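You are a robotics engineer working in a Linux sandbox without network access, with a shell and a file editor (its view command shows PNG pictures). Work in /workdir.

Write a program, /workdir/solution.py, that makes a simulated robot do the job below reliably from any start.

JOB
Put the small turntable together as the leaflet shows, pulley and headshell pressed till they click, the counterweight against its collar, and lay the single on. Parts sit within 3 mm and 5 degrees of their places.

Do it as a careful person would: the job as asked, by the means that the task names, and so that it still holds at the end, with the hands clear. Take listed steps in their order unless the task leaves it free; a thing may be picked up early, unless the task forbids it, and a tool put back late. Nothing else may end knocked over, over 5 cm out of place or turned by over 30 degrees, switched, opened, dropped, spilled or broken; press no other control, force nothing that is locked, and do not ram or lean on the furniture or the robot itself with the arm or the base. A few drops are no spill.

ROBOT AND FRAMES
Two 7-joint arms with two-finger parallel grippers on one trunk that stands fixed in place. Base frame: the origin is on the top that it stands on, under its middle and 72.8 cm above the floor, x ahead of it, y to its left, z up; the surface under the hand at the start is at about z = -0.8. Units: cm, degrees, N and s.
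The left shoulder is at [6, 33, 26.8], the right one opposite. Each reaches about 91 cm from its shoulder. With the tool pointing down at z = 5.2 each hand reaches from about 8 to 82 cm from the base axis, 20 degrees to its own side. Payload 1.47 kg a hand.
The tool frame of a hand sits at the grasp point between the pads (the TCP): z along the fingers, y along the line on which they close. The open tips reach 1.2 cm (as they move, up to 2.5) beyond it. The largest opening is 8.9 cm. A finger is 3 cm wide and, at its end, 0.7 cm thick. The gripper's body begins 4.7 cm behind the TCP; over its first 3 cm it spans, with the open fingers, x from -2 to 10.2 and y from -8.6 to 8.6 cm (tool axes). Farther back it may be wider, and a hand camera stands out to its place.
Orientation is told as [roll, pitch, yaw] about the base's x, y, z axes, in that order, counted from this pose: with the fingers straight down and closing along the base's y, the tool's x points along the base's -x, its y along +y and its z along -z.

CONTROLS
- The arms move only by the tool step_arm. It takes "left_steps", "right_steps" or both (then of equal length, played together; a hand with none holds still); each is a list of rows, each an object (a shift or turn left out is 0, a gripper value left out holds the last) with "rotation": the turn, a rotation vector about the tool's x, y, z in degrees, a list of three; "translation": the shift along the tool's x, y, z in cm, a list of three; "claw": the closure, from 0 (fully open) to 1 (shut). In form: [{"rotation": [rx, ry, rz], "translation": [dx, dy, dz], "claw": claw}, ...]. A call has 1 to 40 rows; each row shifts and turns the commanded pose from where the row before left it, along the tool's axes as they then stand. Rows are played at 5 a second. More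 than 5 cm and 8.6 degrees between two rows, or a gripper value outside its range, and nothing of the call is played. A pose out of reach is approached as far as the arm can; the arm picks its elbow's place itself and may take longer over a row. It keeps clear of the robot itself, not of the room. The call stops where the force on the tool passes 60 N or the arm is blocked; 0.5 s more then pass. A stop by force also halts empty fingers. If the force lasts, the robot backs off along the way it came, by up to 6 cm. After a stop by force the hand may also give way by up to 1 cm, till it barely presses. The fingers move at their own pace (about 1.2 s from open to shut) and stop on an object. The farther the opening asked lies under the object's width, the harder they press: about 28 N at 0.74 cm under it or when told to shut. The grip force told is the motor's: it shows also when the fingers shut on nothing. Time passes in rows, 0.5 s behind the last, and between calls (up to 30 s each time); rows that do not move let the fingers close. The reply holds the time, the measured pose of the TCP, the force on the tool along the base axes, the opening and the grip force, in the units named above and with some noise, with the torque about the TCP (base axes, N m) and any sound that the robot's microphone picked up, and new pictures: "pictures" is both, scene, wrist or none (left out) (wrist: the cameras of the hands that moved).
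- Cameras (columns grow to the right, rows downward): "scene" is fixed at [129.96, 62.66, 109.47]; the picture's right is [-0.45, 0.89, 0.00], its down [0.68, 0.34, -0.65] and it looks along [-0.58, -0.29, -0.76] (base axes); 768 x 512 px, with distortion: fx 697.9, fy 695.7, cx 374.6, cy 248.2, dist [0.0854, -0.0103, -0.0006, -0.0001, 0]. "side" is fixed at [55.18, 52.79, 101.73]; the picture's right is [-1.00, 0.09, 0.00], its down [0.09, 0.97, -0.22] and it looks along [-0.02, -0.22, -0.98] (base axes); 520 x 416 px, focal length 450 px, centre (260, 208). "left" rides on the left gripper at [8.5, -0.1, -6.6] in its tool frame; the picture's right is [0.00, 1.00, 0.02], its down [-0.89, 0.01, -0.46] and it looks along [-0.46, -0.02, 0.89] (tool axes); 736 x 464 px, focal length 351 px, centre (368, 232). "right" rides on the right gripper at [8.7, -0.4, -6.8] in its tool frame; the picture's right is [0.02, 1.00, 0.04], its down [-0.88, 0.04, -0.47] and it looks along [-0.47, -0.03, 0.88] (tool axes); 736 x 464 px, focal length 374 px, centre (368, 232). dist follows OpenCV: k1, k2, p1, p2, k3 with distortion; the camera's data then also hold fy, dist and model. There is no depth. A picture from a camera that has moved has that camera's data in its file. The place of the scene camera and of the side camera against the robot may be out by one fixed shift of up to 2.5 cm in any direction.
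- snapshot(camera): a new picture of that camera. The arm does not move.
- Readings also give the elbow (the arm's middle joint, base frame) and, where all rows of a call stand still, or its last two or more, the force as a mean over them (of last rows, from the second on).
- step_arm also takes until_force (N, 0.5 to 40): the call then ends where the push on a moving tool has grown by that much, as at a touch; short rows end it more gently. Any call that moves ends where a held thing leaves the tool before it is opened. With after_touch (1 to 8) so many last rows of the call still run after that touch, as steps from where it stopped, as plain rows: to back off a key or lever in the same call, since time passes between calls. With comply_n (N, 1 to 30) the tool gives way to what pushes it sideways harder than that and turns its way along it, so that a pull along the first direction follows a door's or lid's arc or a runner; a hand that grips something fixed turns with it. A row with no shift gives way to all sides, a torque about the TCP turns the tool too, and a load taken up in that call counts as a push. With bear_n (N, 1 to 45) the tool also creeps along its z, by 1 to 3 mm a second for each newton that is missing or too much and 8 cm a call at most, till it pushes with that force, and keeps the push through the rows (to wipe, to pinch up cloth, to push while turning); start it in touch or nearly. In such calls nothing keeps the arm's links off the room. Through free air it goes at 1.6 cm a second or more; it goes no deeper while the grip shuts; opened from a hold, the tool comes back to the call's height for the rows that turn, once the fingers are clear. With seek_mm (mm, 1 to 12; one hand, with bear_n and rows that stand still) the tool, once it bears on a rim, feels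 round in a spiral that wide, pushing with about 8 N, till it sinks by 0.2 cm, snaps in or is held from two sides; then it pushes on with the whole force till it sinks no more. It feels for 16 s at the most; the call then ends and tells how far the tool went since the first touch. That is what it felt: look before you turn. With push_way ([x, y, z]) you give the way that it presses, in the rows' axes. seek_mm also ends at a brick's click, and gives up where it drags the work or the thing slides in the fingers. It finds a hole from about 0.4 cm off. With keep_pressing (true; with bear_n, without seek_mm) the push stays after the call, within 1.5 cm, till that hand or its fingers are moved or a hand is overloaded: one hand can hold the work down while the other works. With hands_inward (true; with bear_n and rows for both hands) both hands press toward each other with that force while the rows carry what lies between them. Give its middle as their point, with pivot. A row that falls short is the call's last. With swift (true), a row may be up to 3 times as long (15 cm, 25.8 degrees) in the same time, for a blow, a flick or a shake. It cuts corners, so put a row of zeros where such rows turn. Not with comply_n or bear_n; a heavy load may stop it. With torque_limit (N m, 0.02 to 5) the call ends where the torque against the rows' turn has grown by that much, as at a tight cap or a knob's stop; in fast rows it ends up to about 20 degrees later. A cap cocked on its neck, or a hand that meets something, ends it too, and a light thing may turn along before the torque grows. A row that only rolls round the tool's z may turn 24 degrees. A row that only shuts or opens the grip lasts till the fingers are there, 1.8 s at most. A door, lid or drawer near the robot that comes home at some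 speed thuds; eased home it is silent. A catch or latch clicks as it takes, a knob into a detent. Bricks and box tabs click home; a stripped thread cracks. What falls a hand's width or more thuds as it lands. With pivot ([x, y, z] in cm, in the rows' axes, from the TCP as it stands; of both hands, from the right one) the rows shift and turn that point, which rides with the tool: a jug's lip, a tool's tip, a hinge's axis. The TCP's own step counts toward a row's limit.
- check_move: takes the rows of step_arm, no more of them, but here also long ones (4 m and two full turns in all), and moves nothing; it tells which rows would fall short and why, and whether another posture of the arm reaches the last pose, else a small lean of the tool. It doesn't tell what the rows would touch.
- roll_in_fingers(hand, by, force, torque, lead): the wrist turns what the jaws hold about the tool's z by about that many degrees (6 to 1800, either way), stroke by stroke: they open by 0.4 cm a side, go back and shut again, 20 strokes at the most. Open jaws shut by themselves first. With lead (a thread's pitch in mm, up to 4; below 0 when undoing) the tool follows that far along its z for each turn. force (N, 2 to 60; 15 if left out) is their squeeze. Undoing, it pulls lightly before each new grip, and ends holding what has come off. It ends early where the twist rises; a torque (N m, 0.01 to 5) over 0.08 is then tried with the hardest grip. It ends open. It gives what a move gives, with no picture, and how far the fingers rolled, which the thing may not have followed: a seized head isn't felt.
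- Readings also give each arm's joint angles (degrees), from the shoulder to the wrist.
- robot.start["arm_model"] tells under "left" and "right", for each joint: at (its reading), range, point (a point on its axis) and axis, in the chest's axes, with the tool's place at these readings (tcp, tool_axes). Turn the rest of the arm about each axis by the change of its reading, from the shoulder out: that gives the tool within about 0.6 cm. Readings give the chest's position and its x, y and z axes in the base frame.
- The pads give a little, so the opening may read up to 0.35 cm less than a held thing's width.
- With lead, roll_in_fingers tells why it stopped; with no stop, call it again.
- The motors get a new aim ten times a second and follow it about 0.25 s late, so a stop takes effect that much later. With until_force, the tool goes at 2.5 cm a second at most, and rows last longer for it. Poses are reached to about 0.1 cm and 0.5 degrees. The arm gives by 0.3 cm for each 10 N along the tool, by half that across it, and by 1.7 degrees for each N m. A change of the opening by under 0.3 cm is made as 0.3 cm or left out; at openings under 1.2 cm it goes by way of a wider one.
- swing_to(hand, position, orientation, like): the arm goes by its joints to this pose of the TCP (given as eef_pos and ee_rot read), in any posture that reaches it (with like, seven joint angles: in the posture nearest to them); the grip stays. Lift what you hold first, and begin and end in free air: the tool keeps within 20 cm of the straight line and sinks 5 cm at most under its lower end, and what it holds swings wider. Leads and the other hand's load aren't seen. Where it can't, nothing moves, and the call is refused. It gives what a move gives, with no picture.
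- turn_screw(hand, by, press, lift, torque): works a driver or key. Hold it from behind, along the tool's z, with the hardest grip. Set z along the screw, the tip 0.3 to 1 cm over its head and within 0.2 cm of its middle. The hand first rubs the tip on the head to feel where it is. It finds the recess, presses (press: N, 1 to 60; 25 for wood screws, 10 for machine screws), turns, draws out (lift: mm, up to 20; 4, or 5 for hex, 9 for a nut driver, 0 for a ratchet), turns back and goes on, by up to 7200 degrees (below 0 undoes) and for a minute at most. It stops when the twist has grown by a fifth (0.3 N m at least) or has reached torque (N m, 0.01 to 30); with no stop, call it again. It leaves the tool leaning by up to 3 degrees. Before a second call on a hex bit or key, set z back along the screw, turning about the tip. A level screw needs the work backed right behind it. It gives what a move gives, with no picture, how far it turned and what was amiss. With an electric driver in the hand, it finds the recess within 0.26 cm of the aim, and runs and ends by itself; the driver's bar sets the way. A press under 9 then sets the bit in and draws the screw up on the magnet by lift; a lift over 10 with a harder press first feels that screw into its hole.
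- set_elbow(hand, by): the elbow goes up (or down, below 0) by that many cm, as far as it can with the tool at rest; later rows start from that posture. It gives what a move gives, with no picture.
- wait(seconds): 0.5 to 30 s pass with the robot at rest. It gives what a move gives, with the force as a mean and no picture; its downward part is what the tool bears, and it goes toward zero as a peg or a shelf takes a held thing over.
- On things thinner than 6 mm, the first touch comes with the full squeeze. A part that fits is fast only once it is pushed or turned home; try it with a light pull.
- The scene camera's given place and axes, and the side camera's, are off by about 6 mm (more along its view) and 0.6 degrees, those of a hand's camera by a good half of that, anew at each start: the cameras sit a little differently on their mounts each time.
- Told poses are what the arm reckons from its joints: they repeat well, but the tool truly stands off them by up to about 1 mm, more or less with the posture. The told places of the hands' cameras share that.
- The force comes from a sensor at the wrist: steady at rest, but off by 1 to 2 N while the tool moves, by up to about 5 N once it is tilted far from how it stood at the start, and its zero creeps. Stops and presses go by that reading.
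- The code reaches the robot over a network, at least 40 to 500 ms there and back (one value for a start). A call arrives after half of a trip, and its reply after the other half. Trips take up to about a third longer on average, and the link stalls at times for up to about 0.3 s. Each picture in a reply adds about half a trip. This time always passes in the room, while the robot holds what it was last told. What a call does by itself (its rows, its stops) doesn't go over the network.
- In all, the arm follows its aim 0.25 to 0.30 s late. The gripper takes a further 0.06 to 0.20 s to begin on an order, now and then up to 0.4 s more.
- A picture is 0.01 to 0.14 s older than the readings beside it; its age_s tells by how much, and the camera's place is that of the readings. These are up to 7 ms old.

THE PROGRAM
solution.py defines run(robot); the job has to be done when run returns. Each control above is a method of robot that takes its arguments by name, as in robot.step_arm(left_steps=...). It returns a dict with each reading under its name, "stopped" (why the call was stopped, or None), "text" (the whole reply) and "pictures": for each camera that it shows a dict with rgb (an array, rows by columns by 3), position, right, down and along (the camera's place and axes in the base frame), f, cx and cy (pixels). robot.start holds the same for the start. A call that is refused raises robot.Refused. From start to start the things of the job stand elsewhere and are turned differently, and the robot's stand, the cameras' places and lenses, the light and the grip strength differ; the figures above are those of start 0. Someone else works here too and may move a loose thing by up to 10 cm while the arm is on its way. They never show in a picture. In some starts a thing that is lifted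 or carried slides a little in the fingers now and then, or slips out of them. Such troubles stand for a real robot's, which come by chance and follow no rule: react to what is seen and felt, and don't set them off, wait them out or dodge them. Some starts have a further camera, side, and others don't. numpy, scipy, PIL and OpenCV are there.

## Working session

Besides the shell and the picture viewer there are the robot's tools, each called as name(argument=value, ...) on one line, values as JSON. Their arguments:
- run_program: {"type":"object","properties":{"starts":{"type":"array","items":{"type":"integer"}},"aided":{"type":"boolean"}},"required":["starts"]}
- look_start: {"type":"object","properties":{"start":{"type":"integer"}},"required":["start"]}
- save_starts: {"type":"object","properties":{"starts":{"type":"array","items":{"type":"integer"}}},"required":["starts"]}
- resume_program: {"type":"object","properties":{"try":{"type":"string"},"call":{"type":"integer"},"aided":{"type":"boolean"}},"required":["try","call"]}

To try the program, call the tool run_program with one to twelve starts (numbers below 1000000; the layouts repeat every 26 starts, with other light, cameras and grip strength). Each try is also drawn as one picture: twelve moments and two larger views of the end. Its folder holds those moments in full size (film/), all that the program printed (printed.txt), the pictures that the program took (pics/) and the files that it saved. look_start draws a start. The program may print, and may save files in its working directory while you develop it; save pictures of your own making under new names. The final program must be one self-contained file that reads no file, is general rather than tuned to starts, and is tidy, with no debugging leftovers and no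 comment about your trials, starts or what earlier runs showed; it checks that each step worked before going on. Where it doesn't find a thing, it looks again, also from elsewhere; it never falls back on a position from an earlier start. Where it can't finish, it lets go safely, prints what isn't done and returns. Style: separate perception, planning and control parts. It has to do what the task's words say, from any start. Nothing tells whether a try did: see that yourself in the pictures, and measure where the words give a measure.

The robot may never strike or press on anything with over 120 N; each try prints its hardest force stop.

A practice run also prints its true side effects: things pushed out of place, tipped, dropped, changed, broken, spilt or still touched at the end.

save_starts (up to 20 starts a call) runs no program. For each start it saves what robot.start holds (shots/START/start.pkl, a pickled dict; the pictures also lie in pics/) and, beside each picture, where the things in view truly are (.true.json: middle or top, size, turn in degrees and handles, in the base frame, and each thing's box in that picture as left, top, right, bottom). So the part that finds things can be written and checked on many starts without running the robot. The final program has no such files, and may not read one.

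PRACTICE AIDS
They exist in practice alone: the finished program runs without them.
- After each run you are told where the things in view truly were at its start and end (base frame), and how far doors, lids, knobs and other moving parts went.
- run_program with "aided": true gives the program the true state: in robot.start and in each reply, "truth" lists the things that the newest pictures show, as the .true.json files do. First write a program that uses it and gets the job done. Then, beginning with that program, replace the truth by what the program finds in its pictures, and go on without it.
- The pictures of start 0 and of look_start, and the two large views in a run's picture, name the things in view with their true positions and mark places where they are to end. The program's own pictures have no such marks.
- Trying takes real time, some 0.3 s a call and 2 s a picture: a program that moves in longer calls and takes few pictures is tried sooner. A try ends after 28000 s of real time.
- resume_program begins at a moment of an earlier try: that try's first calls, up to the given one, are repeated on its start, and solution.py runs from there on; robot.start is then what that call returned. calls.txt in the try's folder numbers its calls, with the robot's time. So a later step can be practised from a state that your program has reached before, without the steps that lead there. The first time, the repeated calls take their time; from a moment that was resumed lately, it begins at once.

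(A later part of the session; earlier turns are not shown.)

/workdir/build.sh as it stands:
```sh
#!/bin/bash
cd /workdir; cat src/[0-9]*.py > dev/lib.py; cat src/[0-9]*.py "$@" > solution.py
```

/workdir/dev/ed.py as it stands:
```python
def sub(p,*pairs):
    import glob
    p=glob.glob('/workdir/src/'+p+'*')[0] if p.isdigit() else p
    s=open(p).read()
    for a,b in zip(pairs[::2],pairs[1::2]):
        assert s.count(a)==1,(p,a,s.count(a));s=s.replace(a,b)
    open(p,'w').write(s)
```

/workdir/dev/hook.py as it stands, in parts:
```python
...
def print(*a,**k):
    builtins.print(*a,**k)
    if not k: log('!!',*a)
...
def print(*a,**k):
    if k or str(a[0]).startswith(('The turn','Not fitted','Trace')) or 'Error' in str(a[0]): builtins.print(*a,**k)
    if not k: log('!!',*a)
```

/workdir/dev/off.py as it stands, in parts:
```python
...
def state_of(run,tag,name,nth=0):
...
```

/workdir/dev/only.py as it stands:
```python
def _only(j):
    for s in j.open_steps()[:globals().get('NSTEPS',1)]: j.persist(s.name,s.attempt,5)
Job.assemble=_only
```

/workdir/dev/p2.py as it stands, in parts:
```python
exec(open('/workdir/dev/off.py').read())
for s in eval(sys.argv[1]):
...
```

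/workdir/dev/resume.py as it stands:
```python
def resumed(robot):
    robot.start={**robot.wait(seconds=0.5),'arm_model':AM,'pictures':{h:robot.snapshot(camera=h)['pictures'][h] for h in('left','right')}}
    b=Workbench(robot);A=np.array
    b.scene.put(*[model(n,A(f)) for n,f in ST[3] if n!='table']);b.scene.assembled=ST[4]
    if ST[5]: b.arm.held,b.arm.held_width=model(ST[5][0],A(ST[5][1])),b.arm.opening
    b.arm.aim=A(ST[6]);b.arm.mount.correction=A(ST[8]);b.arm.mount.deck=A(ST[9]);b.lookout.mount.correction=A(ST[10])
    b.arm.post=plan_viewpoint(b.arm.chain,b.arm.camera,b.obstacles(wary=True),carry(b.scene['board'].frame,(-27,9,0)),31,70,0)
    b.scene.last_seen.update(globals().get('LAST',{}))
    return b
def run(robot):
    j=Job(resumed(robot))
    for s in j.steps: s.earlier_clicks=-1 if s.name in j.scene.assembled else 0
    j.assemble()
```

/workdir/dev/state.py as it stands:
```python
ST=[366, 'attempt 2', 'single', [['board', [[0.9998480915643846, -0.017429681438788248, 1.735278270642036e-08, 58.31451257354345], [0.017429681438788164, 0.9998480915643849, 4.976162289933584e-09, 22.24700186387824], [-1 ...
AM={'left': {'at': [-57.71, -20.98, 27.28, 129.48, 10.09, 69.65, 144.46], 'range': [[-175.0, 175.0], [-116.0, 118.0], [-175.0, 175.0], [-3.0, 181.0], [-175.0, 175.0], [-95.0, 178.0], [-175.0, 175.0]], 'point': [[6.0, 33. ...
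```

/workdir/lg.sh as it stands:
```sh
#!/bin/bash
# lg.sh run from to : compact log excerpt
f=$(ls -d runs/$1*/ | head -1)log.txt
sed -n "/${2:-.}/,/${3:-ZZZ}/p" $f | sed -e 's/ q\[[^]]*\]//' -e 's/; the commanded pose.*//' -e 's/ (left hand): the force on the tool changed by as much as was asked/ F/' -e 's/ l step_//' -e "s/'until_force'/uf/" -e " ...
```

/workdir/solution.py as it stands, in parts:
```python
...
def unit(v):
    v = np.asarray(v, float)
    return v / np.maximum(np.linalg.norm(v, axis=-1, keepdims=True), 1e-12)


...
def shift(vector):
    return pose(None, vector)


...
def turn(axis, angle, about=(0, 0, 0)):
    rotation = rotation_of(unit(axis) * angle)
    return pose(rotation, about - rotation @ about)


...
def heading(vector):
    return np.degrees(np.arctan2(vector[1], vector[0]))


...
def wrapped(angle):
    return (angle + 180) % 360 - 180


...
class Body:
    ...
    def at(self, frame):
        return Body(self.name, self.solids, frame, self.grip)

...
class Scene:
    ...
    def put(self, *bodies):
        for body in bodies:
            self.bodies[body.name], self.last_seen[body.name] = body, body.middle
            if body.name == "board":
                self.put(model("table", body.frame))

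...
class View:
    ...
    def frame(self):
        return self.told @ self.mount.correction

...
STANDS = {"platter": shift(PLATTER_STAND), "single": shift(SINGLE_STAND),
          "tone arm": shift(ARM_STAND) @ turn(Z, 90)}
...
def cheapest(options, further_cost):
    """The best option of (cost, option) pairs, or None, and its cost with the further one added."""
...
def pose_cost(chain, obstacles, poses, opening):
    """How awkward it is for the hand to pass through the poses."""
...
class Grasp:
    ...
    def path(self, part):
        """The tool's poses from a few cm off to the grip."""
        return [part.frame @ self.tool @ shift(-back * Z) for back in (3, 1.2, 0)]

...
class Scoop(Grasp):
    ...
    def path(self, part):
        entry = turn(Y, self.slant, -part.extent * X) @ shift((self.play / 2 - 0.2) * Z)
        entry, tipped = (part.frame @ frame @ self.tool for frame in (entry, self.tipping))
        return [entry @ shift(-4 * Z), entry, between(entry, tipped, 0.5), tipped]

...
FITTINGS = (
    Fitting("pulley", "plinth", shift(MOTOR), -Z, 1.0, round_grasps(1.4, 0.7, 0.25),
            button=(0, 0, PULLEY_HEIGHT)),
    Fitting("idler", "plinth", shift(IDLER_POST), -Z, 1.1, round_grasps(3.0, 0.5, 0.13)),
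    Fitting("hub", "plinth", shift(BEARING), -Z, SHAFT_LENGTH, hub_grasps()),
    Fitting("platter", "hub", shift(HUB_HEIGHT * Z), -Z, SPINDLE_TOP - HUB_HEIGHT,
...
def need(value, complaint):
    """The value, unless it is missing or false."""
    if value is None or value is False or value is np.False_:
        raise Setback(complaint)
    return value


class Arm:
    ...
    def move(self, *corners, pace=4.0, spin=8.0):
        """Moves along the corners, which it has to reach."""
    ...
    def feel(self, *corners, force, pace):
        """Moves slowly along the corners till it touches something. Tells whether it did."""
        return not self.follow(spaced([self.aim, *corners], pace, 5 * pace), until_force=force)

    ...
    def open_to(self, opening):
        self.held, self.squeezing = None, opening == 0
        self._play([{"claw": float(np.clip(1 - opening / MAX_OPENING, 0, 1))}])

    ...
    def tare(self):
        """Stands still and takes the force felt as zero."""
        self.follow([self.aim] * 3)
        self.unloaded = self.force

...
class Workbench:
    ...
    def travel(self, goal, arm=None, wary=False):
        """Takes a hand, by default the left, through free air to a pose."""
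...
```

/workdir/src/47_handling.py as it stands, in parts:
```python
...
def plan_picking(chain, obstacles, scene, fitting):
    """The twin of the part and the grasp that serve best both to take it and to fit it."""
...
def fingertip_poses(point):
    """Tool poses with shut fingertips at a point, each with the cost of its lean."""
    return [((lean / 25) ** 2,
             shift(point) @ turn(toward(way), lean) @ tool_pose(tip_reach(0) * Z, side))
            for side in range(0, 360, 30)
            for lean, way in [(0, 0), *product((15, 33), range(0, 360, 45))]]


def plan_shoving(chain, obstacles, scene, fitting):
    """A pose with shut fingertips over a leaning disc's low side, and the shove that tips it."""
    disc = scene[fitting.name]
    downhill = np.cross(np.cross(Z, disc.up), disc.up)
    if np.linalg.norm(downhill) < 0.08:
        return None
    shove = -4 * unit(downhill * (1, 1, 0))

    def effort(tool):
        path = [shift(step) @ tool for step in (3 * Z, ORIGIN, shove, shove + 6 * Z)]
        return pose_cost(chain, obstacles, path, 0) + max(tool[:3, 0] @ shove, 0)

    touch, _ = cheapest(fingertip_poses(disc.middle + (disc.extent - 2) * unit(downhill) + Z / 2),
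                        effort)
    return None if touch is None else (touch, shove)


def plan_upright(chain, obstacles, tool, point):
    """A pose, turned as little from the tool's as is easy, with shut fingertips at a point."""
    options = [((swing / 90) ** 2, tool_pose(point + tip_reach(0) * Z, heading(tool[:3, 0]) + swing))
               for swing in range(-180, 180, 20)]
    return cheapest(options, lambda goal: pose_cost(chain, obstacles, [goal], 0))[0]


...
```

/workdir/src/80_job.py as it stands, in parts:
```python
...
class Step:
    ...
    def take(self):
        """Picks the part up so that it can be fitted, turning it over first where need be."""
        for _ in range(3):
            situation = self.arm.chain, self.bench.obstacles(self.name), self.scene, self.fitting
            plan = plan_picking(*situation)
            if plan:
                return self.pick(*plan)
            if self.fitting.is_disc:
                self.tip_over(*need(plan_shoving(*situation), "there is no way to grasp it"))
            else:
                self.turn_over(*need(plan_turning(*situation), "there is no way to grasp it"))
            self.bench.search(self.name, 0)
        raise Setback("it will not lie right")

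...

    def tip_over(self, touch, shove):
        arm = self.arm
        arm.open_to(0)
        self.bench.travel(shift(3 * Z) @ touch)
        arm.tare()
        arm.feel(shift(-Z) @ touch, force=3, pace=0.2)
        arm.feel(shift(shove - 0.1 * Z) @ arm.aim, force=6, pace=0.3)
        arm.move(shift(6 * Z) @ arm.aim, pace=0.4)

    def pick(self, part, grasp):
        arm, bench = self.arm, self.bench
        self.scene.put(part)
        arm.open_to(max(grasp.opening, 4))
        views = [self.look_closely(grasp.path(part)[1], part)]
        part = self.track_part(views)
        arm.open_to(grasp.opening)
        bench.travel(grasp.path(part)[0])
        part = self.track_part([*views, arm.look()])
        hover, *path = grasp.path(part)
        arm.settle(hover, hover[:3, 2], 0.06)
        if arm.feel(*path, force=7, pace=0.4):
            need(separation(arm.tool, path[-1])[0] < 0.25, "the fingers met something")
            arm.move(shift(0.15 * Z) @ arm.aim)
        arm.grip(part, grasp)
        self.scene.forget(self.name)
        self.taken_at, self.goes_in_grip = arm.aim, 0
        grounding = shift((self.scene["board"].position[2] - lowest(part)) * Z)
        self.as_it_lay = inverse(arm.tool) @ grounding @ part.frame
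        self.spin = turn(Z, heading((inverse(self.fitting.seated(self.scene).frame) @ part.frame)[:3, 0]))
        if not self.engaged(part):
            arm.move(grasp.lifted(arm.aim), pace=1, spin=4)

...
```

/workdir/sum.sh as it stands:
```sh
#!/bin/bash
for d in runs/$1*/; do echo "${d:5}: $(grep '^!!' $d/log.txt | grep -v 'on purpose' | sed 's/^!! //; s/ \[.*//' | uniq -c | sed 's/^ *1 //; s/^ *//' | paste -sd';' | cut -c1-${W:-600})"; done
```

```bash
cd /workdir && ./sum.sh 045; W=170 ./lg.sh 045 "attempt 0 single" "attempt 1 single" | grep -v "^best_fit\|^-- measure" | head -40
```

```text
045_start156/: 5 single: it will not lie right
==== -- attempt 0 single @3 rss 110
sits: False [-5.69 25.56] 
-- take single @3
plan_picking: None (10s)
  #4 752.1 1  p[74.74,28.8,24.73] r[14.4,-4.9,-121.9] F[-0.6,0.2,-0.4] w0.0 
  #5 754.5 7  p[76.26,23.67,6.71] r[14.4,3.7,-149.3] F[-0.4,0.3,-0.4] w0.0 
  #6 756.1 3  p[76.26,23.68,6.73] r[14.4,3.7,-149.8] F[-0.4,0.4,0.0] w0.0 
  #7 761.4 23 {uf: 3} p[76.28,23.8,3.36] r[14.6,3.9,-149.7] F[-0.8,0.6,0.5] w0.0 stopped in row 22 F
  ~ single [82.3, 20.2, 2.9] -> [83.2, 19.7, 3.3] 173.0 21
  #8 763.9 16 {uf: 6} p[77.54,23.11,3.57] r[14.5,4.0,-149.7] F[-0.9,1.0,2.4] w0.0 stopped in row 8 F
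  ~ single [83.2, 19.7, 3.3] -> [82.8, 20.0, 2.9] 174.0 18
  #9 768.4 18  p[77.54,23.14,9.26] r[14.5,3.9,-149.7] F[-0.4,0.2,-0.3] w0.0 
  #10 771.7 10  p[77.89,15.17,28.58] r[-10.5,17.9,149.2] F[-0.4,0.4,-0.5] w0.0 
  #11 774.1 1  p[77.91,15.21,28.58] r[-10.5,18.0,149.2] F[-0.3,0.4,-0.3] w8.85 
  #13 777.4 9  p[78.49,16.86,28.95] r[0.0,24.7,-159.8] F[-0.3,0.1,-0.2] w8.85 
  #15 782.7 13  p[75.89,32.55,25.4] r[14.6,-14.9,-82.9] F[-0.1,0.1,-0.3] w8.85 
  #16 784.2 l swing 0  p[75.9,32.41,25.81] r[14.6,-14.9,-83.0] F[-0.3,0.0,0.0] w8.85 
plan_picking: None (11s)
  #18 802.5 1  p[75.88,32.42,25.75] r[14.6,-14.9,-83.0] F[-0.2,0.1,-0.1] w0.0 
  #19 805.2 8  p[77.2,24.21,6.67] r[14.6,-3.7,-120.4] F[-0.1,0.2,-0.2] w0.0 
  #20 806.6 3  p[77.19,24.19,6.68] r[14.5,-3.7,-120.4] F[0.0,0.2,-0.2] w0.0 
  #21 811.8 23 {uf: 3} p[77.12,24.19,3.28] r[14.6,-3.7,-120.4] F[-0.1,0.4,0.5] w0.0 stopped in row 22 F
  #22 813.9 16 {uf: 6} p[77.76,23.64,3.47] r[14.6,-3.7,-120.5] F[-1.5,0.4,2.7] w0.0 stopped in row 6 F
  #23 818.4 18  p[77.73,23.73,9.2] r[14.6,-3.7,-120.4] F[-0.1,0.2,-0.1] w0.0 
  #24 821.0 7  p[80.21,26.44,28.61] r[18.8,12.9,-149.3] F[-0.1,-0.2,-0.6] w0.0 
  #25 823.4 1  p[80.23,26.44,28.69] r[19.2,13.2,-149.5] F[-0.1,0.0,0.0] w8.89 
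  #27 826.5 7  p[74.55,16.55,28.14] r[15.0,31.7,-122.6] F[-0.3,0.1,-0.2] w8.89 
  #29 830.2 10  p[76.47,32.5,25.7] r[14.4,-14.8,-83.2] F[0.0,0.5,0.0] w8.89 
plan_picking: None (11s)
  #31 848.3 1  p[76.47,32.48,25.68] r[14.4,-14.8,-83.2] F[-0.1,0.3,0.0] w0.0 
  #32 851.6 8  p[77.42,24.55,6.38] r[14.4,-3.9,-120.5] F[-0.5,0.0,-0.1] w0.0 
  #33 853.1 3  p[77.42,24.55,6.38] r[14.4,-3.9,-120.5] F[-0.5,0.1,-0.2] w0.0 
  #34 858.1 23 {uf: 3} p[77.41,24.55,3.24] r[14.4,-3.9,-120.5] F[-0.4,0.3,0.9] w0.0 stopped in row 21 F
  ~ single [82.9, 20.0, 2.9] -> [83.1, 19.7, 3.3] 174.0 21
  #35 860.2 16 {uf: 6} p[78.1,24.0,3.48] r[14.5,-3.9,-120.5] F[-0.3,0.3,2.8] w0.0 stopped in row 6 F
  ~ single [83.1, 19.7, 3.3] -> [82.8, 20.0, 2.9] 174.0 18
  #36 865.5 18  p[77.91,23.91,8.99] r[14.4,-3.9,-120.5] F[-0.4,0.1,-0.2] w0.0 
  #37 868.3 7  p[80.16,26.3,28.6] r[18.9,12.8,-149.5] F[0.0,0.2,-0.3] w0.0 
  #38 870.6 1  p[80.15,26.29,28.56] r[18.8,13.2,-149.4] F[-0.4,0.1,0.1] w8.85 
  #40 873.6 7  p[74.41,16.38,27.9] r[15.1,31.8,-122.9] F[-0.2,0.3,0.0] w8.85 
```

```bash
cd /workdir && cat > /tmp/e.py <<'EOF'
exec(open('dev/ed.py').read())
s=open('src/47_handling.py').read()
i=s.index('def plan_shoving');j=s.index('def plan_upright')
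s=s[:i]+'''def plan_slewing(chain, obstacles, scene, fitting):
    """A way for shut fingertips to draw a leaning disc's low side round its stand, to the back."""
    disc, stand = scene[fitting.name], scene["board"].frame @ STANDS[fitting.name]
    downhill = np.cross(np.cross(Z, disc.up), disc.up)
    offset = (disc.middle - stand[:3, 3]) * (1, 1, 0)
    if np.linalg.norm(downhill) < 0.08 or np.linalg.norm(offset) > disc.extent:
        return None
    foot = disc.middle + (disc.extent - 2) * unit(downhill) + Z / 2
    sense = np.sign(wrapped(heading(-stand[:3, 1]) - heading(downhill)))
    inward = -max(np.linalg.norm(offset) - 2, 0) * unit(offset)
    options = [(cost + 150 / angle,
                [turn(Z, sense * angle * share, stand[:3, 3]) @ shift(inward * share) @ tool
                 for share in np.linspace(0, 1, 5)])
               for angle in (35, 70) for cost, tool in fingertip_poses(foot)]
    return cheapest(options, lambda path: max(-5 * path[0][:3, 0] @ unit(downhill), 0) + pose_cost(
        chain, obstacles, [shift(3 * Z) @ path[0], *path, shift(3 * Z) @ path[-1]], 0))[0]


'''+s[j:]
open('src/47_handling.py','w').write(s)
s=open('src/80_job.py').read()
i=s.index('    def tip_over');j=s.index('    def pick(')
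s=s[:i]+'''    def slew(self, path):
        arm = self.arm
        arm.open_to(0)
        self.bench.travel(shift(3 * Z) @ path[0])
        arm.tare()
        arm.feel(shift(-Z) @ path[0], force=3, pace=0.2)
        sunk = shift((arm.aim[2, 3] - path[0][2, 3] - 0.15) * Z)
        arm.feel(*(sunk @ tool for tool in path), force=8, pace=0.3)
        arm.move(shift(3.5 * Z) @ arm.aim, pace=0.5)

'''+s[j:]
open('src/80_job.py','w').write(s)
sub('80','self.tip_over(*need(plan_shoving(','self.slew(need(plan_slewing(')
EOF
python3 /tmp/e.py; ./build.sh dev/dbg.py dev/state.py dev/resume.py dev/only.py dev/hook.py; sed -i 's/s.attempt,5/s.attempt,2/' solution.py; cat > /tmp/s1.py <<'EOF'
exec(open('/workdir/dev/off.py').read())
a=state_of('043_start156','attempt 2','single')
t=time.time();r=plan_slewing(a.chain,a.obst('single'),a.S,FITTINGS[-1]);print(r and [x[:3,3] for x in r],r and r[0],time.time()-t)
d=a.S['single'];st=(a.S['board'].frame@STANDS['single'])[:3,3]
for ang in (35,55,70,90,120,-70,-100):
    a.S.put(d.at(turn(Z,ang,st)@d.frame))
    r=plan_picking(a.chain,a.obst('single'),a.S,FITTINGS[-1]);print(ang,r and (FITTINGS[-1].grasps.index(r[1]),heading(-(r[0].frame@r[1].tool)[:3,2])))
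EOF
python3 /tmp/s1.py
```

```text
[array([76.68, 23.27,  3.82]), array([76.15, 22.06,  3.82]), array([75.82, 20.79,  3.82]), array([75.69, 19.49,  3.82]), array([75.76, 18.2 ,  3.82])] [[ 1.    0.    0.   76.68]
 [ 0.   -1.   -0.   23.27]
 [ 0.    0.   -1.    3.82]
 [ 0.    0.    0.    1.  ]] 21.346200704574585
35 (1, np.float64(99.3018243324811))
55 (0, np.float64(104.96372713172121))
70 (0, np.float64(105.51468924914388))
90 (0, np.float64(105.83600028916183))
120 (0, np.float64(110.38267342893475))
-70 None
-100 (2, np.float64(134.74731339440694))
```

resume_program(try="043_start156", call=366, aided=true)

```text
start 156: the program ran to its end; ended at 879 s after 48 calls; force stops 0; side effects: none; picture: runs/046_start156/film.png
truly, at the start (base frame, cm): turntable plinth middle [60.4, 20.5, 5.0], turned 3.0 degrees; idler wheel middle [59.6, 36.1, 0.6], turned -173.0 degrees; platter hub middle [82.8, 33.8, 2.7], turned -99.0 degrees; teal platter middle [34.2, 18.0, 2.8], turned 49.0 degrees; tone arm middle [22.1, 22.6, 4.2], turned -179.0 degrees; counterweight middle [47.2, 33.3, 1.3], turned 180.0 degrees; centre adaptor middle [68.8, 38.0, 0.5], turned 60.0 degrees; vinyl single middle [84.2, 18.9, 2.7], turned 180.0 degrees; motor pulley middle [62.5, 34.9, 0.8], turned 59.0 degrees; headshell middle [37.0, 32.6, 1.2], turned 72.0 degrees; leaflet middle [60.3, -10.4, 12.5], turned 178.0 degrees; red work board middle [58.3, 22.3, 2.5], turned -179.0 degrees
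truly, at the end (base frame, cm): turntable plinth middle [60.2, 20.4, 5.0], turned 3.0 degrees; tone arm middle [69.5, 23.1, 8.4], turned 3.0 degrees; counterweight middle [69.2, 29.5, 9.3], turned 3.0 degrees; centre adaptor middle [56.7, 20.2, 9.1], turned 38.0 degrees; vinyl single middle [56.7, 20.3, 8.5], turned -176.0 degrees; headshell middle [70.6, 13.8, 9.2], turned 3.0 degrees; red work board middle [58.3, 22.3, 2.5], turned -179.0 degrees; leaflet middle [60.3, -10.4, 12.5], turned 178.0 degrees
```

```bash
cd /workdir && ./sum.sh 046; W=150 ./lg.sh 046 "attempt 0 single" "offer single" | grep -v "^best_fit\|^-- measure" | head -40
```

```text
046_start156/: 
==== -- attempt 0 single @3 rss 110
sits: False [-5.69 25.56] 
-- take single @3
plan_picking: None (11s)
  #4 769.3 1  p[74.74,28.8,24.73] r[14.4,-4.9,-121.9] F[-0.6,0.3,-0.4] w0.0 
  #5 772.4 10  p[76.74,23.17,6.79] r[-0.1,0.0,179.9] F[-0.2,0.1,0.0] w0.0 
  #6 773.9 3  p[76.75,23.21,6.81] r[0.0,0.1,179.9] F[-0.3,0.2,-0.1] w0.0 
  #7 778.7 23 {uf: 3} p[76.8,23.24,3.84] r[0.0,0.1,179.9] F[-0.5,0.3,0.5] w0.0 stopped in row 20 F
  ~ single [82.3, 20.0, 2.9] -> [82.1, 18.5, 2.9] -158.0 18
  #8 784.9 26 {uf: 8} p[75.67,18.22,3.78] r[0.0,0.2,-144.9] F[-0.4,0.6,2.6] w0.0 
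  #9 787.8 10  p[75.68,18.24,7.18] r[0.0,0.1,-145.0] F[-0.1,0.1,-0.3] w0.0 
  #10 791.3 11  p[77.83,15.13,28.92] r[-10.4,18.0,149.2] F[-0.5,0.2,0.1] w0.0 
  #11 793.6 1  p[77.84,15.18,28.88] r[-10.4,18.0,149.3] F[-0.3,0.0,0.2] w8.85 
  #13 797.0 9  p[78.46,16.86,29.18] r[-0.2,24.8,-159.9] F[-0.4,0.3,-0.3] w8.85 
  #15 802.3 13  p[75.84,32.56,25.71] r[14.3,-14.8,-83.0] F[-0.1,0.5,-0.2] w8.85 
  #16 803.7 l swing 0  p[75.87,32.38,25.78] r[14.4,-14.7,-83.1] F[-0.1,0.3,-0.3] w8.85 
plan_picking: grasp 1 side 10 cost 1.9 (13s)
  #18 819.0 1  p[75.87,32.42,25.79] r[14.5,-14.7,-83.1] F[-0.1,0.3,-0.2] w4.06 
  #19 822.1 11  p[74.46,29.76,17.2] r[38.3,9.1,-146.9] F[0.0,0.2,0.1] w4.06 
  #20 823.7 l swing 0  p[74.38,29.76,17.22] r[38.2,9.0,-147.0] F[0.1,-0.1,-0.4] w4.06 
  #21 825.8 6  p[73.82,28.73,13.72] r[48.0,18.4,-169.6] F[0.0,0.6,0.2] w4.06 
track_part: single [82.16 18.51  2.96] tilt 18.2 yaw -79.4 ERR [0.06 0.01 0.06] (tilt 18 yaw -158.0) 
  #23 827.7 1  p[73.81,28.71,13.7] r[47.9,18.3,-169.6] F[0.0,0.2,0.0] w2.73 
  #24 829.7 5  p[78.96,29.34,6.55] r[47.9,18.3,-169.7] F[0.1,0.2,-0.2] w2.73 
track_part: single [82.17 18.5   2.94] tilt 18.1 yaw -79.5 ERR [0.07 0.   0.04] (tilt 18 yaw -158.0) 
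  #26 831.6 1  p[78.95,29.37,6.59] r[47.9,18.3,-169.6] F[0.0,0.2,-0.1] w2.73 
  ~ single [82.1, 18.5, 2.9] -> [82.5, 17.3, 3.1] -153.0 19
  #27 837.3 24 {uf: 7} p[79.38,26.55,6.88] r[70.0,18.2,-169.6] F[-0.2,0.1,0.2] w2.73 
  ~ single [82.5, 17.3, 3.1] -> [82.4, 16.9, 3.9] -154.0 25
  #28 838.7 1  p[79.37,26.56,6.93] r[69.9,18.2,-169.6] F[-0.1,0.1,0.2] w0.16 
  #29 840.2 3  p[79.36,26.54,6.94] r[70.0,18.2,-169.6] F[-0.1,0.2,0.2] w0.16 
  ~ single [82.4, 16.9, 3.9] -> [82.3, 16.6, 14.7] -151.0 1
  #30 843.1 10  p[79.48,26.74,14.87] r[90.0,0.1,-166.2] F[0.0,0.5,-0.4] w0.16 
-- offer single @30
```

```bash
cd /workdir && cat dev/dropper2.py
```

```text
# dev only: lets some parts fall once on the way
CHANCE={'pulley':1,'idler':.5,'hub':.5,'platter':.25,'tone arm':.35,'counterweight':.6,'headshell':.6,'adaptor':.4,'single':.35}
ARMED=[];RNG=[]
_offer,_follow=Step.offer,Arm.follow
def offer(s):
    if not RNG: RNG.append(np.random.default_rng(int(abs(s.scene['plinth'].position[0])*1000)))
    if RNG[0].random()<CHANCE.pop(s.name,0): ARMED[:]=[int(RNG[0].integers(2,10))]
    try: _offer(s)
    finally: ARMED.clear()
def follow(a,poses,**k):
    if not(ARMED and a.held): return _follow(a,poses,**k)
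    if ARMED[0]>len(poses): ARMED[0]-=len(poses);return _follow(a,poses,**k)
    n=ARMED.pop();name=a.held.name;_follow(a,poses[:n]);a.lost=a.load();log('!! DROPPING',name,a.lost.middle)
    a.open_to(a.opening+1.5)
    if name in('platter','single'): a.move(a.aim@shift(-3*Z))
    a.open_to(0);raise Setback('dropped on purpose')
Step.offer,Arm.follow=offer,follow
```

```bash
cd /workdir && sed -e "s/^CHANCE=.*/CHANCE={'platter':.5,'tone arm':.5,'single':1}/" -e 's/integers(2,10)/integers(4,11)/' dev/dropper2.py > dev/dropper3.py && ./build.sh dev/dbg.py dev/dropper3.py dev/hook.py && python3 -c "import solution" && echo ok
```

```text
ok
```

run_program(starts=[157,158,159,160,161,162,163,164], aided=true)

```text
start 157: the program ran to its end; ended at 757 s after 423 calls; force stops 0; side effects: none; picture: runs/047_start157/film.png
truly, at the start (base frame, cm): turntable plinth middle [54.4, 13.3, 5.2], turned -170.0 degrees; idler wheel middle [26.5, 29.2, 0.8], turned 129.0 degrees; platter hub middle [78.4, 32.4, 2.9], turned 0.0 degrees; teal platter middle [30.1, 14.4, 3.0], turned 53.0 degrees; tone arm middle [18.1, 19.2, 4.4], turned 180.0 degrees; counterweight middle [43.5, 29.3, 1.5], turned 180.0 degrees; centre adaptor middle [56.2, 29.6, 1.0], turned 62.0 degrees; vinyl single middle [80.1, 14.1, 2.9], turned 169.0 degrees; motor pulley middle [47.6, 31.4, 1.0], turned -2.0 degrees; headshell middle [33.1, 28.2, 1.4], turned 24.0 degrees; leaflet middle [50.4, -13.3, 12.7], turned 171.0 degrees; red work board middle [54.3, 18.0, 2.7], turned 180.0 degrees
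truly, at the end (base frame, cm): turntable plinth middle [54.2, 13.2, 5.2], turned -170.0 degrees; idler wheel middle [60.6, 16.8, 6.7], turned -32.0 degrees; platter hub middle [57.7, 13.9, 7.1], turned 18.0 degrees; teal platter middle [46.8, 12.8, 9.8], turned 87.0 degrees; tone arm middle [17.9, 19.2, 4.4], turned 180.0 degrees; counterweight middle [43.3, 29.2, 1.5], turned 180.0 degrees; centre adaptor middle [56.0, 29.6, 1.0], turned 62.0 degrees; vinyl single middle [79.9, 14.0, 2.9], turned 169.0 degrees; motor pulley middle [62.2, 18.4, 6.6], turned 110.0 degrees; headshell middle [32.8, 28.2, 1.4], turned 24.0 degrees; red work board middle [54.1, 18.0, 2.7], turned 180.0 degrees; leaflet middle [50.4, -13.3, 12.7], turned 171.0 degrees
Not fitted: platter, tone arm, counterweight, headshell, adaptor, single.

start 158: the program ran to its end; ended at 1068 s after 517 calls; force stops 0; side effects: none; picture: runs/047_start158/film.png
truly, at the start (base frame, cm): turntable plinth middle [53.5, 18.2, 5.3], turned -163.0 degrees; idler wheel middle [55.8, 37.2, 0.9], turned 162.0 degrees; platter hub middle [79.5, 38.2, 3.0], turned 153.0 degrees; teal platter middle [29.2, 18.1, 3.1], turned 101.0 degrees; tone arm middle [17.0, 22.3, 4.5], turned -177.0 degrees; counterweight middle [41.7, 33.7, 1.6], turned -177.0 degrees; centre adaptor middle [71.5, 39.5, 0.8], turned 79.0 degrees; vinyl single middle [79.1, 20.5, 3.0], turned 15.0 degrees; motor pulley middle [47.7, 36.2, 1.1], turned -124.0 degrees; headshell middle [31.2, 31.7, 1.5], turned -88.0 degrees; leaflet middle [53.8, -4.3, 12.8], turned -178.0 degrees; red work board middle [53.2, 23.1, 2.8], turned -177.0 degrees
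truly, at the end (base frame, cm): turntable plinth middle [53.4, 18.2, 5.3], turned -163.0 degrees; idler wheel middle [59.3, 22.5, 6.8], turned -150.0 degrees; platter hub middle [56.7, 19.2, 7.2], turned -178.0 degrees; teal platter middle [56.8, 19.2, 8.2], turned 149.0 degrees; tone arm middle [44.9, 13.3, 8.7], turned -163.0 degrees; counterweight middle [46.8, 7.2, 9.6], turned 17.0 degrees; centre adaptor middle [56.7, 19.2, 9.4], turned 107.0 degrees; vinyl single middle [56.8, 19.3, 8.8], turned 72.0 degrees; motor pulley middle [60.7, 24.2, 6.7], turned -89.0 degrees; headshell middle [41.5, 22.0, 9.5], turned -163.0 degrees; red work board middle [53.1, 23.0, 2.8], turned -177.0 degrees; leaflet middle [53.8, -4.3, 12.8], turned -178.0 degrees
The turntable is put together.

start 159: the program ran to its end; ended at 686 s after 331 calls; force stops 0; side effects: none; picture: runs/047_start159/film.png
truly, at the start (base frame, cm): turntable plinth middle [57.2, 10.0, 5.2], turned 170.0 degrees; idler wheel middle [49.7, 33.8, -0.1], turned 36.0 degrees; platter hub middle [79.2, 25.9, 2.9], turned 179.0 degrees; teal platter middle [34.3, 11.8, 3.0], turned 12.0 degrees; tone arm middle [22.4, 16.8, 4.3], turned 179.0 degrees; counterweight middle [47.8, 26.5, 1.4], turned 179.0 degrees; centre adaptor middle [69.7, 25.0, 1.0], turned -62.0 degrees; vinyl single middle [84.3, 10.8, 2.8], turned -4.0 degrees; motor pulley middle [53.3, 26.0, 1.0], turned -41.0 degrees; headshell middle [39.0, 25.3, 1.3], turned -142.0 degrees; leaflet middle [57.3, -15.3, 12.6], turned 175.0 degrees; red work board middle [58.5, 15.1, 2.6], turned 179.0 degrees
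truly, at the end (base frame, cm): turntable plinth middle [57.2, 10.0, 5.2], turned 170.0 degrees; idler wheel middle [64.4, 11.1, 6.7], turned 0.0 degrees; platter hub middle [60.7, 9.4, 7.1], turned -154.0 degrees; teal platter middle [60.7, 9.3, 8.1], turned -9.0 degrees; tone arm middle [47.5, 9.5, 8.5], turned 170.0 degrees; counterweight middle [46.4, 3.2, 9.4], turned 170.0 degrees; centre adaptor middle [60.7, 9.3, 9.3], turned -79.0 degrees; vinyl single middle [60.6, 9.3, 8.6], turned -27.0 degrees; motor pulley middle [66.5, 12.1, 6.6], turned -8.0 degrees; headshell middle [48.5, 18.8, 9.3], turned 170.0 degrees; red work board middle [58.6, 15.1, 2.6], turned 179.0 degrees; leaflet middle [57.3, -15.3, 12.6], turned 175.0 degrees
The turntable is put together.

start 160: the program ran to its end; ended at 1031 s after 530 calls; force stops 0; side effects: none; picture: runs/047_start160/film.png
truly, at the start (base frame, cm): turntable plinth middle [56.7, 17.8, 5.4], turned -169.0 degrees; idler wheel middle [74.4, 38.0, 1.0], turned 31.0 degrees; platter hub middle [81.9, 37.3, 3.1], turned 143.0 degrees; teal platter middle [34.4, 15.8, 3.2], turned 117.0 degrees; tone arm middle [21.9, 19.2, 4.6], turned -173.0 degrees; counterweight middle [45.9, 32.3, 1.7], turned -173.0 degrees; centre adaptor middle [67.9, 35.2, 1.2], turned -29.0 degrees; vinyl single middle [84.1, 21.4, 3.1], turned 29.0 degrees; motor pulley middle [61.0, 37.3, 1.2], turned -143.0 degrees; headshell middle [37.5, 32.7, 1.6], turned 55.0 degrees; leaflet middle [62.3, -9.3, 12.9], turned -167.0 degrees; red work board middle [58.0, 22.4, 2.9], turned -173.0 degrees
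truly, at the end (base frame, cm): turntable plinth middle [56.7, 17.7, 5.4], turned -169.0 degrees; idler wheel middle [63.1, 21.4, 6.9], turned 102.0 degrees; platter hub middle [60.2, 18.4, 7.3], turned 157.0 degrees; teal platter middle [60.2, 18.4, 8.3], turned 113.0 degrees; tone arm middle [47.8, 13.8, 8.8], turned -169.0 degrees; counterweight middle [49.0, 7.5, 9.7], turned -169.0 degrees; centre adaptor middle [60.2, 18.4, 9.5], turned -50.0 degrees; vinyl single middle [60.1, 18.5, 8.9], turned -10.0 degrees; motor pulley middle [64.6, 23.0, 6.8], turned 164.0 degrees; headshell middle [45.4, 22.8, 9.6], turned -169.0 degrees; red work board middle [58.0, 22.3, 2.9], turned -173.0 degrees; leaflet middle [62.3, -9.3, 12.9], turned -167.0 degrees
The turntable is put together.

start 161: the program ran to its end; ended at 704 s after 357 calls; force stops 0; side effects: none; picture: runs/047_start161/film.png
truly, at the start (base frame, cm): turntable plinth middle [58.5, 12.6, 5.4], turned 172.0 degrees; idler wheel middle [60.6, 29.6, 1.0], turned 97.0 degrees; platter hub middle [83.4, 32.2, 3.1], turned 179.0 degrees; teal platter middle [35.5, 12.8, 3.2], turned 128.0 degrees; tone arm middle [23.3, 17.1, 4.6], turned -178.0 degrees; counterweight middle [48.2, 28.3, 1.7], turned -178.0 degrees; centre adaptor middle [69.2, 29.0, 1.2], turned 153.0 degrees; vinyl single middle [85.5, 14.7, 3.1], turned 2.0 degrees; motor pulley middle [57.4, 28.1, 1.2], turned -134.0 degrees; headshell middle [39.1, 30.3, 1.6], turned 84.0 degrees; leaflet middle [62.4, -15.7, 12.9], turned -172.0 degrees; red work board middle [59.5, 17.5, 2.9], turned -178.0 degrees
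truly, at the end (base frame, cm): turntable plinth middle [58.5, 12.6, 5.4], turned 172.0 degrees; idler wheel middle [65.7, 14.0, 6.9], turned 116.0 degrees; platter hub middle [62.0, 12.1, 7.3], turned -141.0 degrees; teal platter middle [62.0, 12.1, 8.3], turned 115.0 degrees; tone arm middle [48.9, 11.8, 8.8], turned 171.0 degrees; counterweight middle [47.9, 5.5, 9.7], turned 171.0 degrees; centre adaptor middle [62.0, 12.1, 9.5], turned 134.0 degrees; vinyl single middle [62.0, 12.2, 8.9], turned -51.0 degrees; motor pulley middle [67.8, 15.0, 6.8], turned -142.0 degrees; headshell middle [49.6, 21.2, 9.6], turned 171.0 degrees; red work board middle [59.6, 17.5, 2.9], turned -178.0 degrees; leaflet middle [62.4, -15.7, 12.9], turned -172.0 degrees
The turntable is put together.

start 162: the program ran to its end; ended at 889 s after 402 calls; force stops 0; side effects: none; picture: runs/047_start162/film.png
truly, at the start (base frame, cm): turntable plinth middle [55.1, 10.8, 5.3], turned 174.0 degrees; idler wheel middle [57.2, 30.0, 0.9], turned -36.0 degrees; platter hub middle [77.4, 32.7, 2.1], turned -178.0 degrees; teal platter middle [32.4, 13.3, 3.1], turned 82.0 degrees; tone arm middle [20.5, 18.5, 4.5], turned 178.0 degrees; counterweight middle [46.2, 27.8, 1.6], turned 178.0 degrees; centre adaptor middle [69.6, 26.0, 1.1], turned 33.0 degrees; vinyl single middle [82.3, 11.5, 2.9], turned -168.0 degrees; motor pulley middle [48.9, 29.9, 1.1], turned 99.0 degrees; headshell middle [35.3, 28.2, 1.4], turned -20.0 degrees; leaflet middle [51.7, -17.1, 12.7], turned 179.0 degrees; red work board middle [56.7, 16.2, 2.7], turned 178.0 degrees
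truly, at the end (base frame, cm): turntable plinth middle [55.1, 10.9, 5.3], turned 174.0 degrees; idler wheel middle [62.2, 12.5, 6.8], turned -14.0 degrees; platter hub middle [58.5, 10.5, 7.2], turned 5.0 degrees; teal platter middle [58.6, 10.5, 8.2], turned 84.0 degrees; tone arm middle [45.4, 9.7, 8.7], turned 174.0 degrees; counterweight middle [44.7, 3.3, 9.5], turned 174.0 degrees; centre adaptor middle [58.6, 10.5, 9.4], turned 22.0 degrees; vinyl single middle [58.6, 10.6, 8.7], turned 97.0 degrees; motor pulley middle [64.2, 13.6, 6.7], turned 83.0 degrees; headshell middle [45.6, 19.0, 9.4], turned 174.0 degrees; red work board middle [56.7, 16.3, 2.7], turned 178.0 degrees; leaflet middle [51.7, -17.1, 12.7], turned 179.0 degrees
The turntable is put together.

start 163: the program ran to its end; ended at 452 s after 242 calls; force stops 0; side effects: none; picture: runs/047_start163/film.png
truly, at the start (base frame, cm): turntable plinth middle [56.4, 17.7, 4.9], turned 178.0 degrees; idler wheel middle [57.1, 37.2, 0.1], turned 79.0 degrees; platter hub middle [63.9, 31.5, 2.6], turned -123.0 degrees; teal platter middle [33.6, 18.0, 2.7], turned -138.0 degrees; tone arm middle [21.7, 23.0, 4.1], turned 179.0 degrees; counterweight middle [47.1, 32.8, 1.2], turned 179.0 degrees; centre adaptor middle [85.4, 37.3, 0.3], turned -104.0 degrees; vinyl single middle [83.6, 17.4, 2.6], turned 14.0 degrees; motor pulley middle [50.3, 31.9, 0.7], turned 150.0 degrees; headshell middle [38.1, 31.4, 1.1], turned 115.0 degrees; leaflet middle [44.0, -9.8, 12.4], turned -176.0 degrees; red work board middle [57.9, 21.5, 2.4], turned 179.0 degrees
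truly, at the end (base frame, cm): turntable plinth middle [56.4, 17.7, 4.9], turned 178.0 degrees; idler wheel middle [63.4, 19.9, 6.4], turned 33.0 degrees; platter hub middle [59.9, 17.6, 6.8], turned -170.0 degrees; teal platter middle [31.7, 6.4, 0.5], turned -171.0 degrees; tone arm middle [21.7, 23.0, 4.1], turned 179.0 degrees; counterweight middle [47.1, 32.8, 1.2], turned 179.0 degrees; centre adaptor middle [85.4, 37.3, 0.3], turned -103.0 degrees; vinyl single middle [83.6, 17.4, 2.6], turned 14.0 degrees; motor pulley middle [65.3, 21.1, 6.3], turned -173.0 degrees; headshell middle [38.1, 31.4, 1.1], turned 115.0 degrees; red work board middle [57.9, 21.5, 2.4], turned 179.0 degrees; leaflet middle [44.0, -9.8, 12.4], turned -176.0 degrees
Not fitted: platter, tone arm, counterweight, headshell, adaptor, single.

start 164: the simulator could not run this start; take another
```

```bash
cd /workdir; ./sum.sh 047; for s in 157 163; do W=150 ./lg.sh 047_start$s "offer platter" "attempt 2 platter" | grep -v "^best_fit\|^-- measure" | head -18; echo; done
```

```text
047_start157/: pulley: it slipped out of the fingers;idler: it is not where it was;DROPPING platter;8 platter: it is not to be seen;Not fitted: platter, tone arm, counterweight, headshell, adaptor, single.
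047_start158/: DROPPING platter;2 platter: it is not to be seen;DROPPING tone arm;DROPPING single;The turntable is put together.
047_start159/: DROPPING single;The turntable is put together.
047_start160/: DROPPING platter;platter: it did not go on;DROPPING tone arm;adaptor: it is not where it was;DROPPING single;The turntable is put together.
047_start161/: DROPPING single;The turntable is put together.
047_start162/: DROPPING platter;DROPPING single;The turntable is put together.
047_start163/: DROPPING platter;8 platter: there is no way to grasp it;Not fitted: platter, tone arm, counterweight, headshell, adaptor, single.
-- offer platter @200
  ~ platter [29.6, 14.1, 10.8] -> [46.2, 13.3, 14.9] 84.0 0
  #202 412.8 6  p[47.66,20.79,14.76] r[-90.3,0.0,-10.5] F[-0.4,0.6,-1.8] w1.0 
!! DROPPING platter [46.27 13.28 14.8 ]
  ~ platter [46.2, 13.3, 14.9] -> [46.8, 12.8, 9.8] 87.0 42
  #203 414.2 1  p[47.67,20.78,14.78] r[-90.2,-0.1,-10.5] F[-0.4,0.3,0.4] w2.48 
  #204 415.4 3  p[48.22,23.71,14.78] r[-90.2,-0.1,-10.5] F[-0.6,0.4,0.1] w2.48 
  #205 416.9 1  p[48.22,23.71,14.76] r[-90.2,-0.1,-10.5] F[-0.5,0.5,0.2] w0.0 
!! platter: dropped on purpose
==== -- attempt 1 platter @205 rss 240
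  #206 418.1 3  p[48.22,23.71,14.76] r[-90.2,-0.1,-10.5] F[-0.6,0.5,0.1] w0.0 
  #207 420.7 l wait 0 {'seconds': 2} p[48.22,23.71,14.76] r[-90.2,-0.1,-10.5] F[-0.5,0.5,0.2] w0.0 
  #209 428.6 30  p[54.22,9.39,28.53] r[0.1,-9.7,140.0] F[0.0,0.0,0.5] w0.0 
  #210 429.7 l swing 0  p[54.17,9.39,28.47] r[-0.2,-10.1,140.2] F[-0.3,0.5,0.6] w0.0 
  #211 431.8 1  p[54.15,9.36,28.51] r[-0.2,-10.1,140.2] F[-0.4,0.2,0.2] w8.88 
  #213 434.5 9  p[45.1,11.18,29.9] r[-9.0,12.8,-172.9] F[-0.3,0.1,0.4] w8.88 
  #215 437.3 10  p[48.81,21.74,28.47] r[0.3,-10.0,-119.8] F[-0.2,0.5,0.2] w8.88 
find_disc: platter None 

-- offer platter @135
  ~ platter [33.7, 17.6, 10.5] -> [40.3, 17.5, 14.6] -141.0 0
  #137 238.3 4  p[39.89,25.23,14.59] r[90.2,0.1,-176.6] F[-0.6,-0.8,-1.6] w1.0 
!! DROPPING platter [40.34 17.61 14.62]
  ~ platter [40.3, 17.5, 14.6] -> [31.7, 6.4, 0.5] -171.0 0
  #138 239.4 1  p[39.9,25.23,14.58] r[90.2,0.2,-176.5] F[-0.7,-1.0,0.7] w2.48 
  #139 240.6 3  p[39.68,28.28,14.55] r[90.1,0.2,-176.4] F[-0.2,-0.7,0.9] w2.48 
  #140 241.8 1  p[39.69,28.28,14.55] r[90.1,0.2,-176.5] F[-0.4,-0.7,0.7] w0.0 
!! platter: dropped on purpose
==== -- attempt 1 platter @140 rss 235
  #141 243.0 3  p[39.69,28.28,14.55] r[90.1,0.2,-176.5] F[-0.4,-0.7,0.8] w0.0 
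  #142 245.6 l wait 0 {'seconds': 2} p[39.69,28.28,14.55] r[90.1,0.2,-176.5] F[-0.4,-0.6,0.8] w0.0 
  #144 249.8 15  p[49.08,13.32,21.98] r[6.2,-10.1,142.5] F[-0.1,-0.7,0.1] w0.0 
  #145 251.1 l swing 0  p[49.1,13.33,22.06] r[6.2,-10.0,142.5] F[-0.2,-0.9,0.1] w0.0 
  #146 252.2 3  p[49.75,12.25,22.55] r[0.0,-10.1,140.0] F[0.0,-0.3,0.7] w0.0 
  #147 254.3 1  p[49.72,12.26,22.55] r[0.0,-10.1,140.0] F[0.0,-0.4,0.2] w8.87 
  #149 256.9 9  p[41.7,16.12,24.84] r[-8.3,12.5,-172.7] F[0.1,-0.7,0.3] w8.87 
  #151 259.8 10  p[43.98,27.8,22.48] r[0.1,-10.2,-119.9] F[0.1,-0.6,0.4] w8.87 
```

```bash
cd /workdir && cat src/30_search.py | sed -n 1,50p; grep -n "snap left\|^====\|find_disc\|~ platter" runs/047_start157/log.txt | sed -n '/attempt 1 platter/,/attempt 3/p' | cut -c1-100 | head -34; grep -n "snap left\|^====\|find_disc\|~ platter" runs/047_start158/log.txt | sed -n '/attempt 0 platter/,/attempt 0 tone/p' | cut -c1-130 | head -48
```

```text
# ======================================================================================
# Perception: finding things
# ======================================================================================

COLOURS = {"red": (128, 68, 59), "cream": (217, 199, 165), "teal": (74, 143, 129),
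           "orange": (212, 102, 66), "black": (56, 48, 43), "wood": (200, 156, 106),
           "brass": (170, 115, 40), "steel": (160, 140, 120), "hole": (40, 32, 25)}


def hues(rgb):
    """Red against green, green against blue, and brightness, on a log scale."""
    return (np.log(rgb + 15) @ [[1, 0, 0.2], [-1, 0.5, 0.2], [0, -0.5, 0.1]]).astype(np.float32)


def level_grid(centre, half, spacing):
    steps = np.arange(-round(half / spacing), round(half / spacing) + 1) * spacing
    return centre + steps[None, :, None] * X + steps[:, None, None] * Y


def top_view(views, grid):
    """The colours that the views show at the points of a grid."""
    total, count = np.full(grid.shape, 1.2), np.full((*grid.shape[:2], 1), 0.01)
    for view in views:
        pixels = view.project(grid)
        seen = view.shows(pixels)[..., None]
        total, count = total + seen * sample(view.smooth, pixels), count + seen
    return total / count


def match_from_above(body, height, views, centre, reach, spacing, yaws):
    """The level pose at which a large body's colours, at a height, fit the views best."""
    top = body.solids[0]
    grid = level_grid(ORIGIN, top.reach + 2, spacing)
    _, paints = cast(1000 * Z, unit(grid.reshape(-1, 3) - 1000 * Z), [body.at(pose())])
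    ground = COLOURS["wood" if top.paint == "red" else "red"]
    pattern = hues(np.array([COLOURS.get(p, ground) for p in paints]).reshape(grid.shape))
    margin = np.ones((2 * round(1.5 / spacing) + 1,) * 2)
    mask = cv2.dilate((paints != "").reshape(grid.shape[:2]).astype(np.uint8), margin)
    field_grid = level_grid(centre + height * Z, reach + top.reach, spacing)
    seen, middle, best = hues(top_view(views, field_grid)), len(grid) // 2, (None, -1.0)
    for yaw in yaws:
        spin = cv2.getRotationMatrix2D((middle, middle), -float(yaw), 1)
        turned, turned_mask = (cv2.warpAffine(image, spin, mask.shape, flags=cv2.INTER_NEAREST)
                               for image in (pattern, mask))
        scores = cv2.matchTemplate(seen, turned, cv2.TM_CCOEFF_NORMED, mask=turned_mask)
        scores = np.where(np.abs(scores) <= 1, scores, 0)
        row, column = np.unravel_index(scores.argmax(), scores.shape)
        if scores[row, column] > best[1]:
            x, y, _ = field_grid[row + middle, column + middle]
            best = body.at(shift((x, y, centre[2])) @ turn(Z, yaw)), scores[row, column]
393:==== -- attempt 1 platter @205 rss 240
401:  #212 snap left v50
403:  #214 snap left v51
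405:  #216 snap left v52
412:find_disc: platter None 
414:  #218 snap left v53
416:  #220 snap left v54
418:  #222 snap left v55
420:  #224 snap left v56
424:  #228 snap left v57
426:  #230 snap left v58
428:  #232 snap left v59
430:  #234 snap left v60
437:find_disc: platter None 
439:==== -- attempt 2 platter @234 rss 240
444:  #238 snap left v62
446:  #240 snap left v63
448:  #242 snap left v64
456:find_disc: platter None 
458:  #244 snap left v65
460:  #246 snap left v66
462:  #248 snap left v67
464:  #250 snap left v68
468:  #254 snap left v69
470:  #256 snap left v70
472:  #258 snap left v71
474:  #260 snap left v72
481:find_disc: platter None 
483:==== -- attempt 3 platter @260 rss 240
230:==== -- attempt 0 platter @116 rss 237
237:  #120 snap left v29
242:  #123 snap left v30
249:  ~ platter [29.1, 18.1, 3.1] -> [29.1, 18.0, 3.5] 102.0 8
251:  ~ platter [29.1, 18.0, 3.5] -> [28.9, 17.9, 3.8] 102.0 15
254:  ~ platter [28.9, 17.9, 3.8] -> [28.9, 17.7, 11.0] 101.0 0
259:  ~ platter [28.9, 17.7, 10.9] -> [39.5, 17.5, 14.9] 123.0 0
262:  ~ platter [39.5, 17.5, 14.9] -> [37.5, 17.0, 6.0] 83.0 45
267:==== -- attempt 1 platter @136 rss 237
276:  #144 snap left v33
279:  #147 snap left v34
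282:  #150 snap left v35
288:find_disc: platter None 
290:  #152 snap left v36
292:  #154 snap left v37
294:  #156 snap left v38
296:  #158 snap left v39
299:  #161 snap left v40
301:  #163 snap left v41
303:  #165 snap left v42
305:  #167 snap left v43
312:find_disc: platter None 
314:==== -- attempt 2 platter @167 rss 237
319:  #171 snap left v45
323:  #175 snap left v46
325:  #177 snap left v47
331:find_disc: platter None 
335:  #181 snap left v48
337:  #183 snap left v49
339:  #185 snap left v50
341:  #187 snap left v51
345:  #191 snap left v52
347:  #193 snap left v53
349:  #195 snap left v54
351:  #197 snap left v55
358:find_disc: platter None 
360:==== -- attempt 3 platter @197 rss 237
365:  #201 snap left v57
369:  #205 snap left v58
372:  #208 snap left v59
378:find_disc: platter platter [37.5  17.01  5.91] tilt 44.3 yaw -1.0 ERR [-0.    0.01 -0.09] (tilt 45 yaw 83.0) 
386:  #213 snap left v60
391:  #216 snap left v61
395:  ~ platter [37.5, 17.0, 6.0] -> [37.2, 16.9, 6.4] 87.0 50
397:  ~ platter [37.2, 16.9, 6.4] -> [36.8, 16.7, 6.8] 91.0 55
400:  ~ platter [36.8, 16.7, 6.8] -> [35.3, 16.4, 26.1] 84.0 1
405:  ~ platter [35.3, 16.4, 26.1] -> [57.0, 19.6, 13.6] 146.0 1
413:  ~ platter [56.9, 19.5, 13.6] -> [56.9, 19.3, 10.9] 146.0 1
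```

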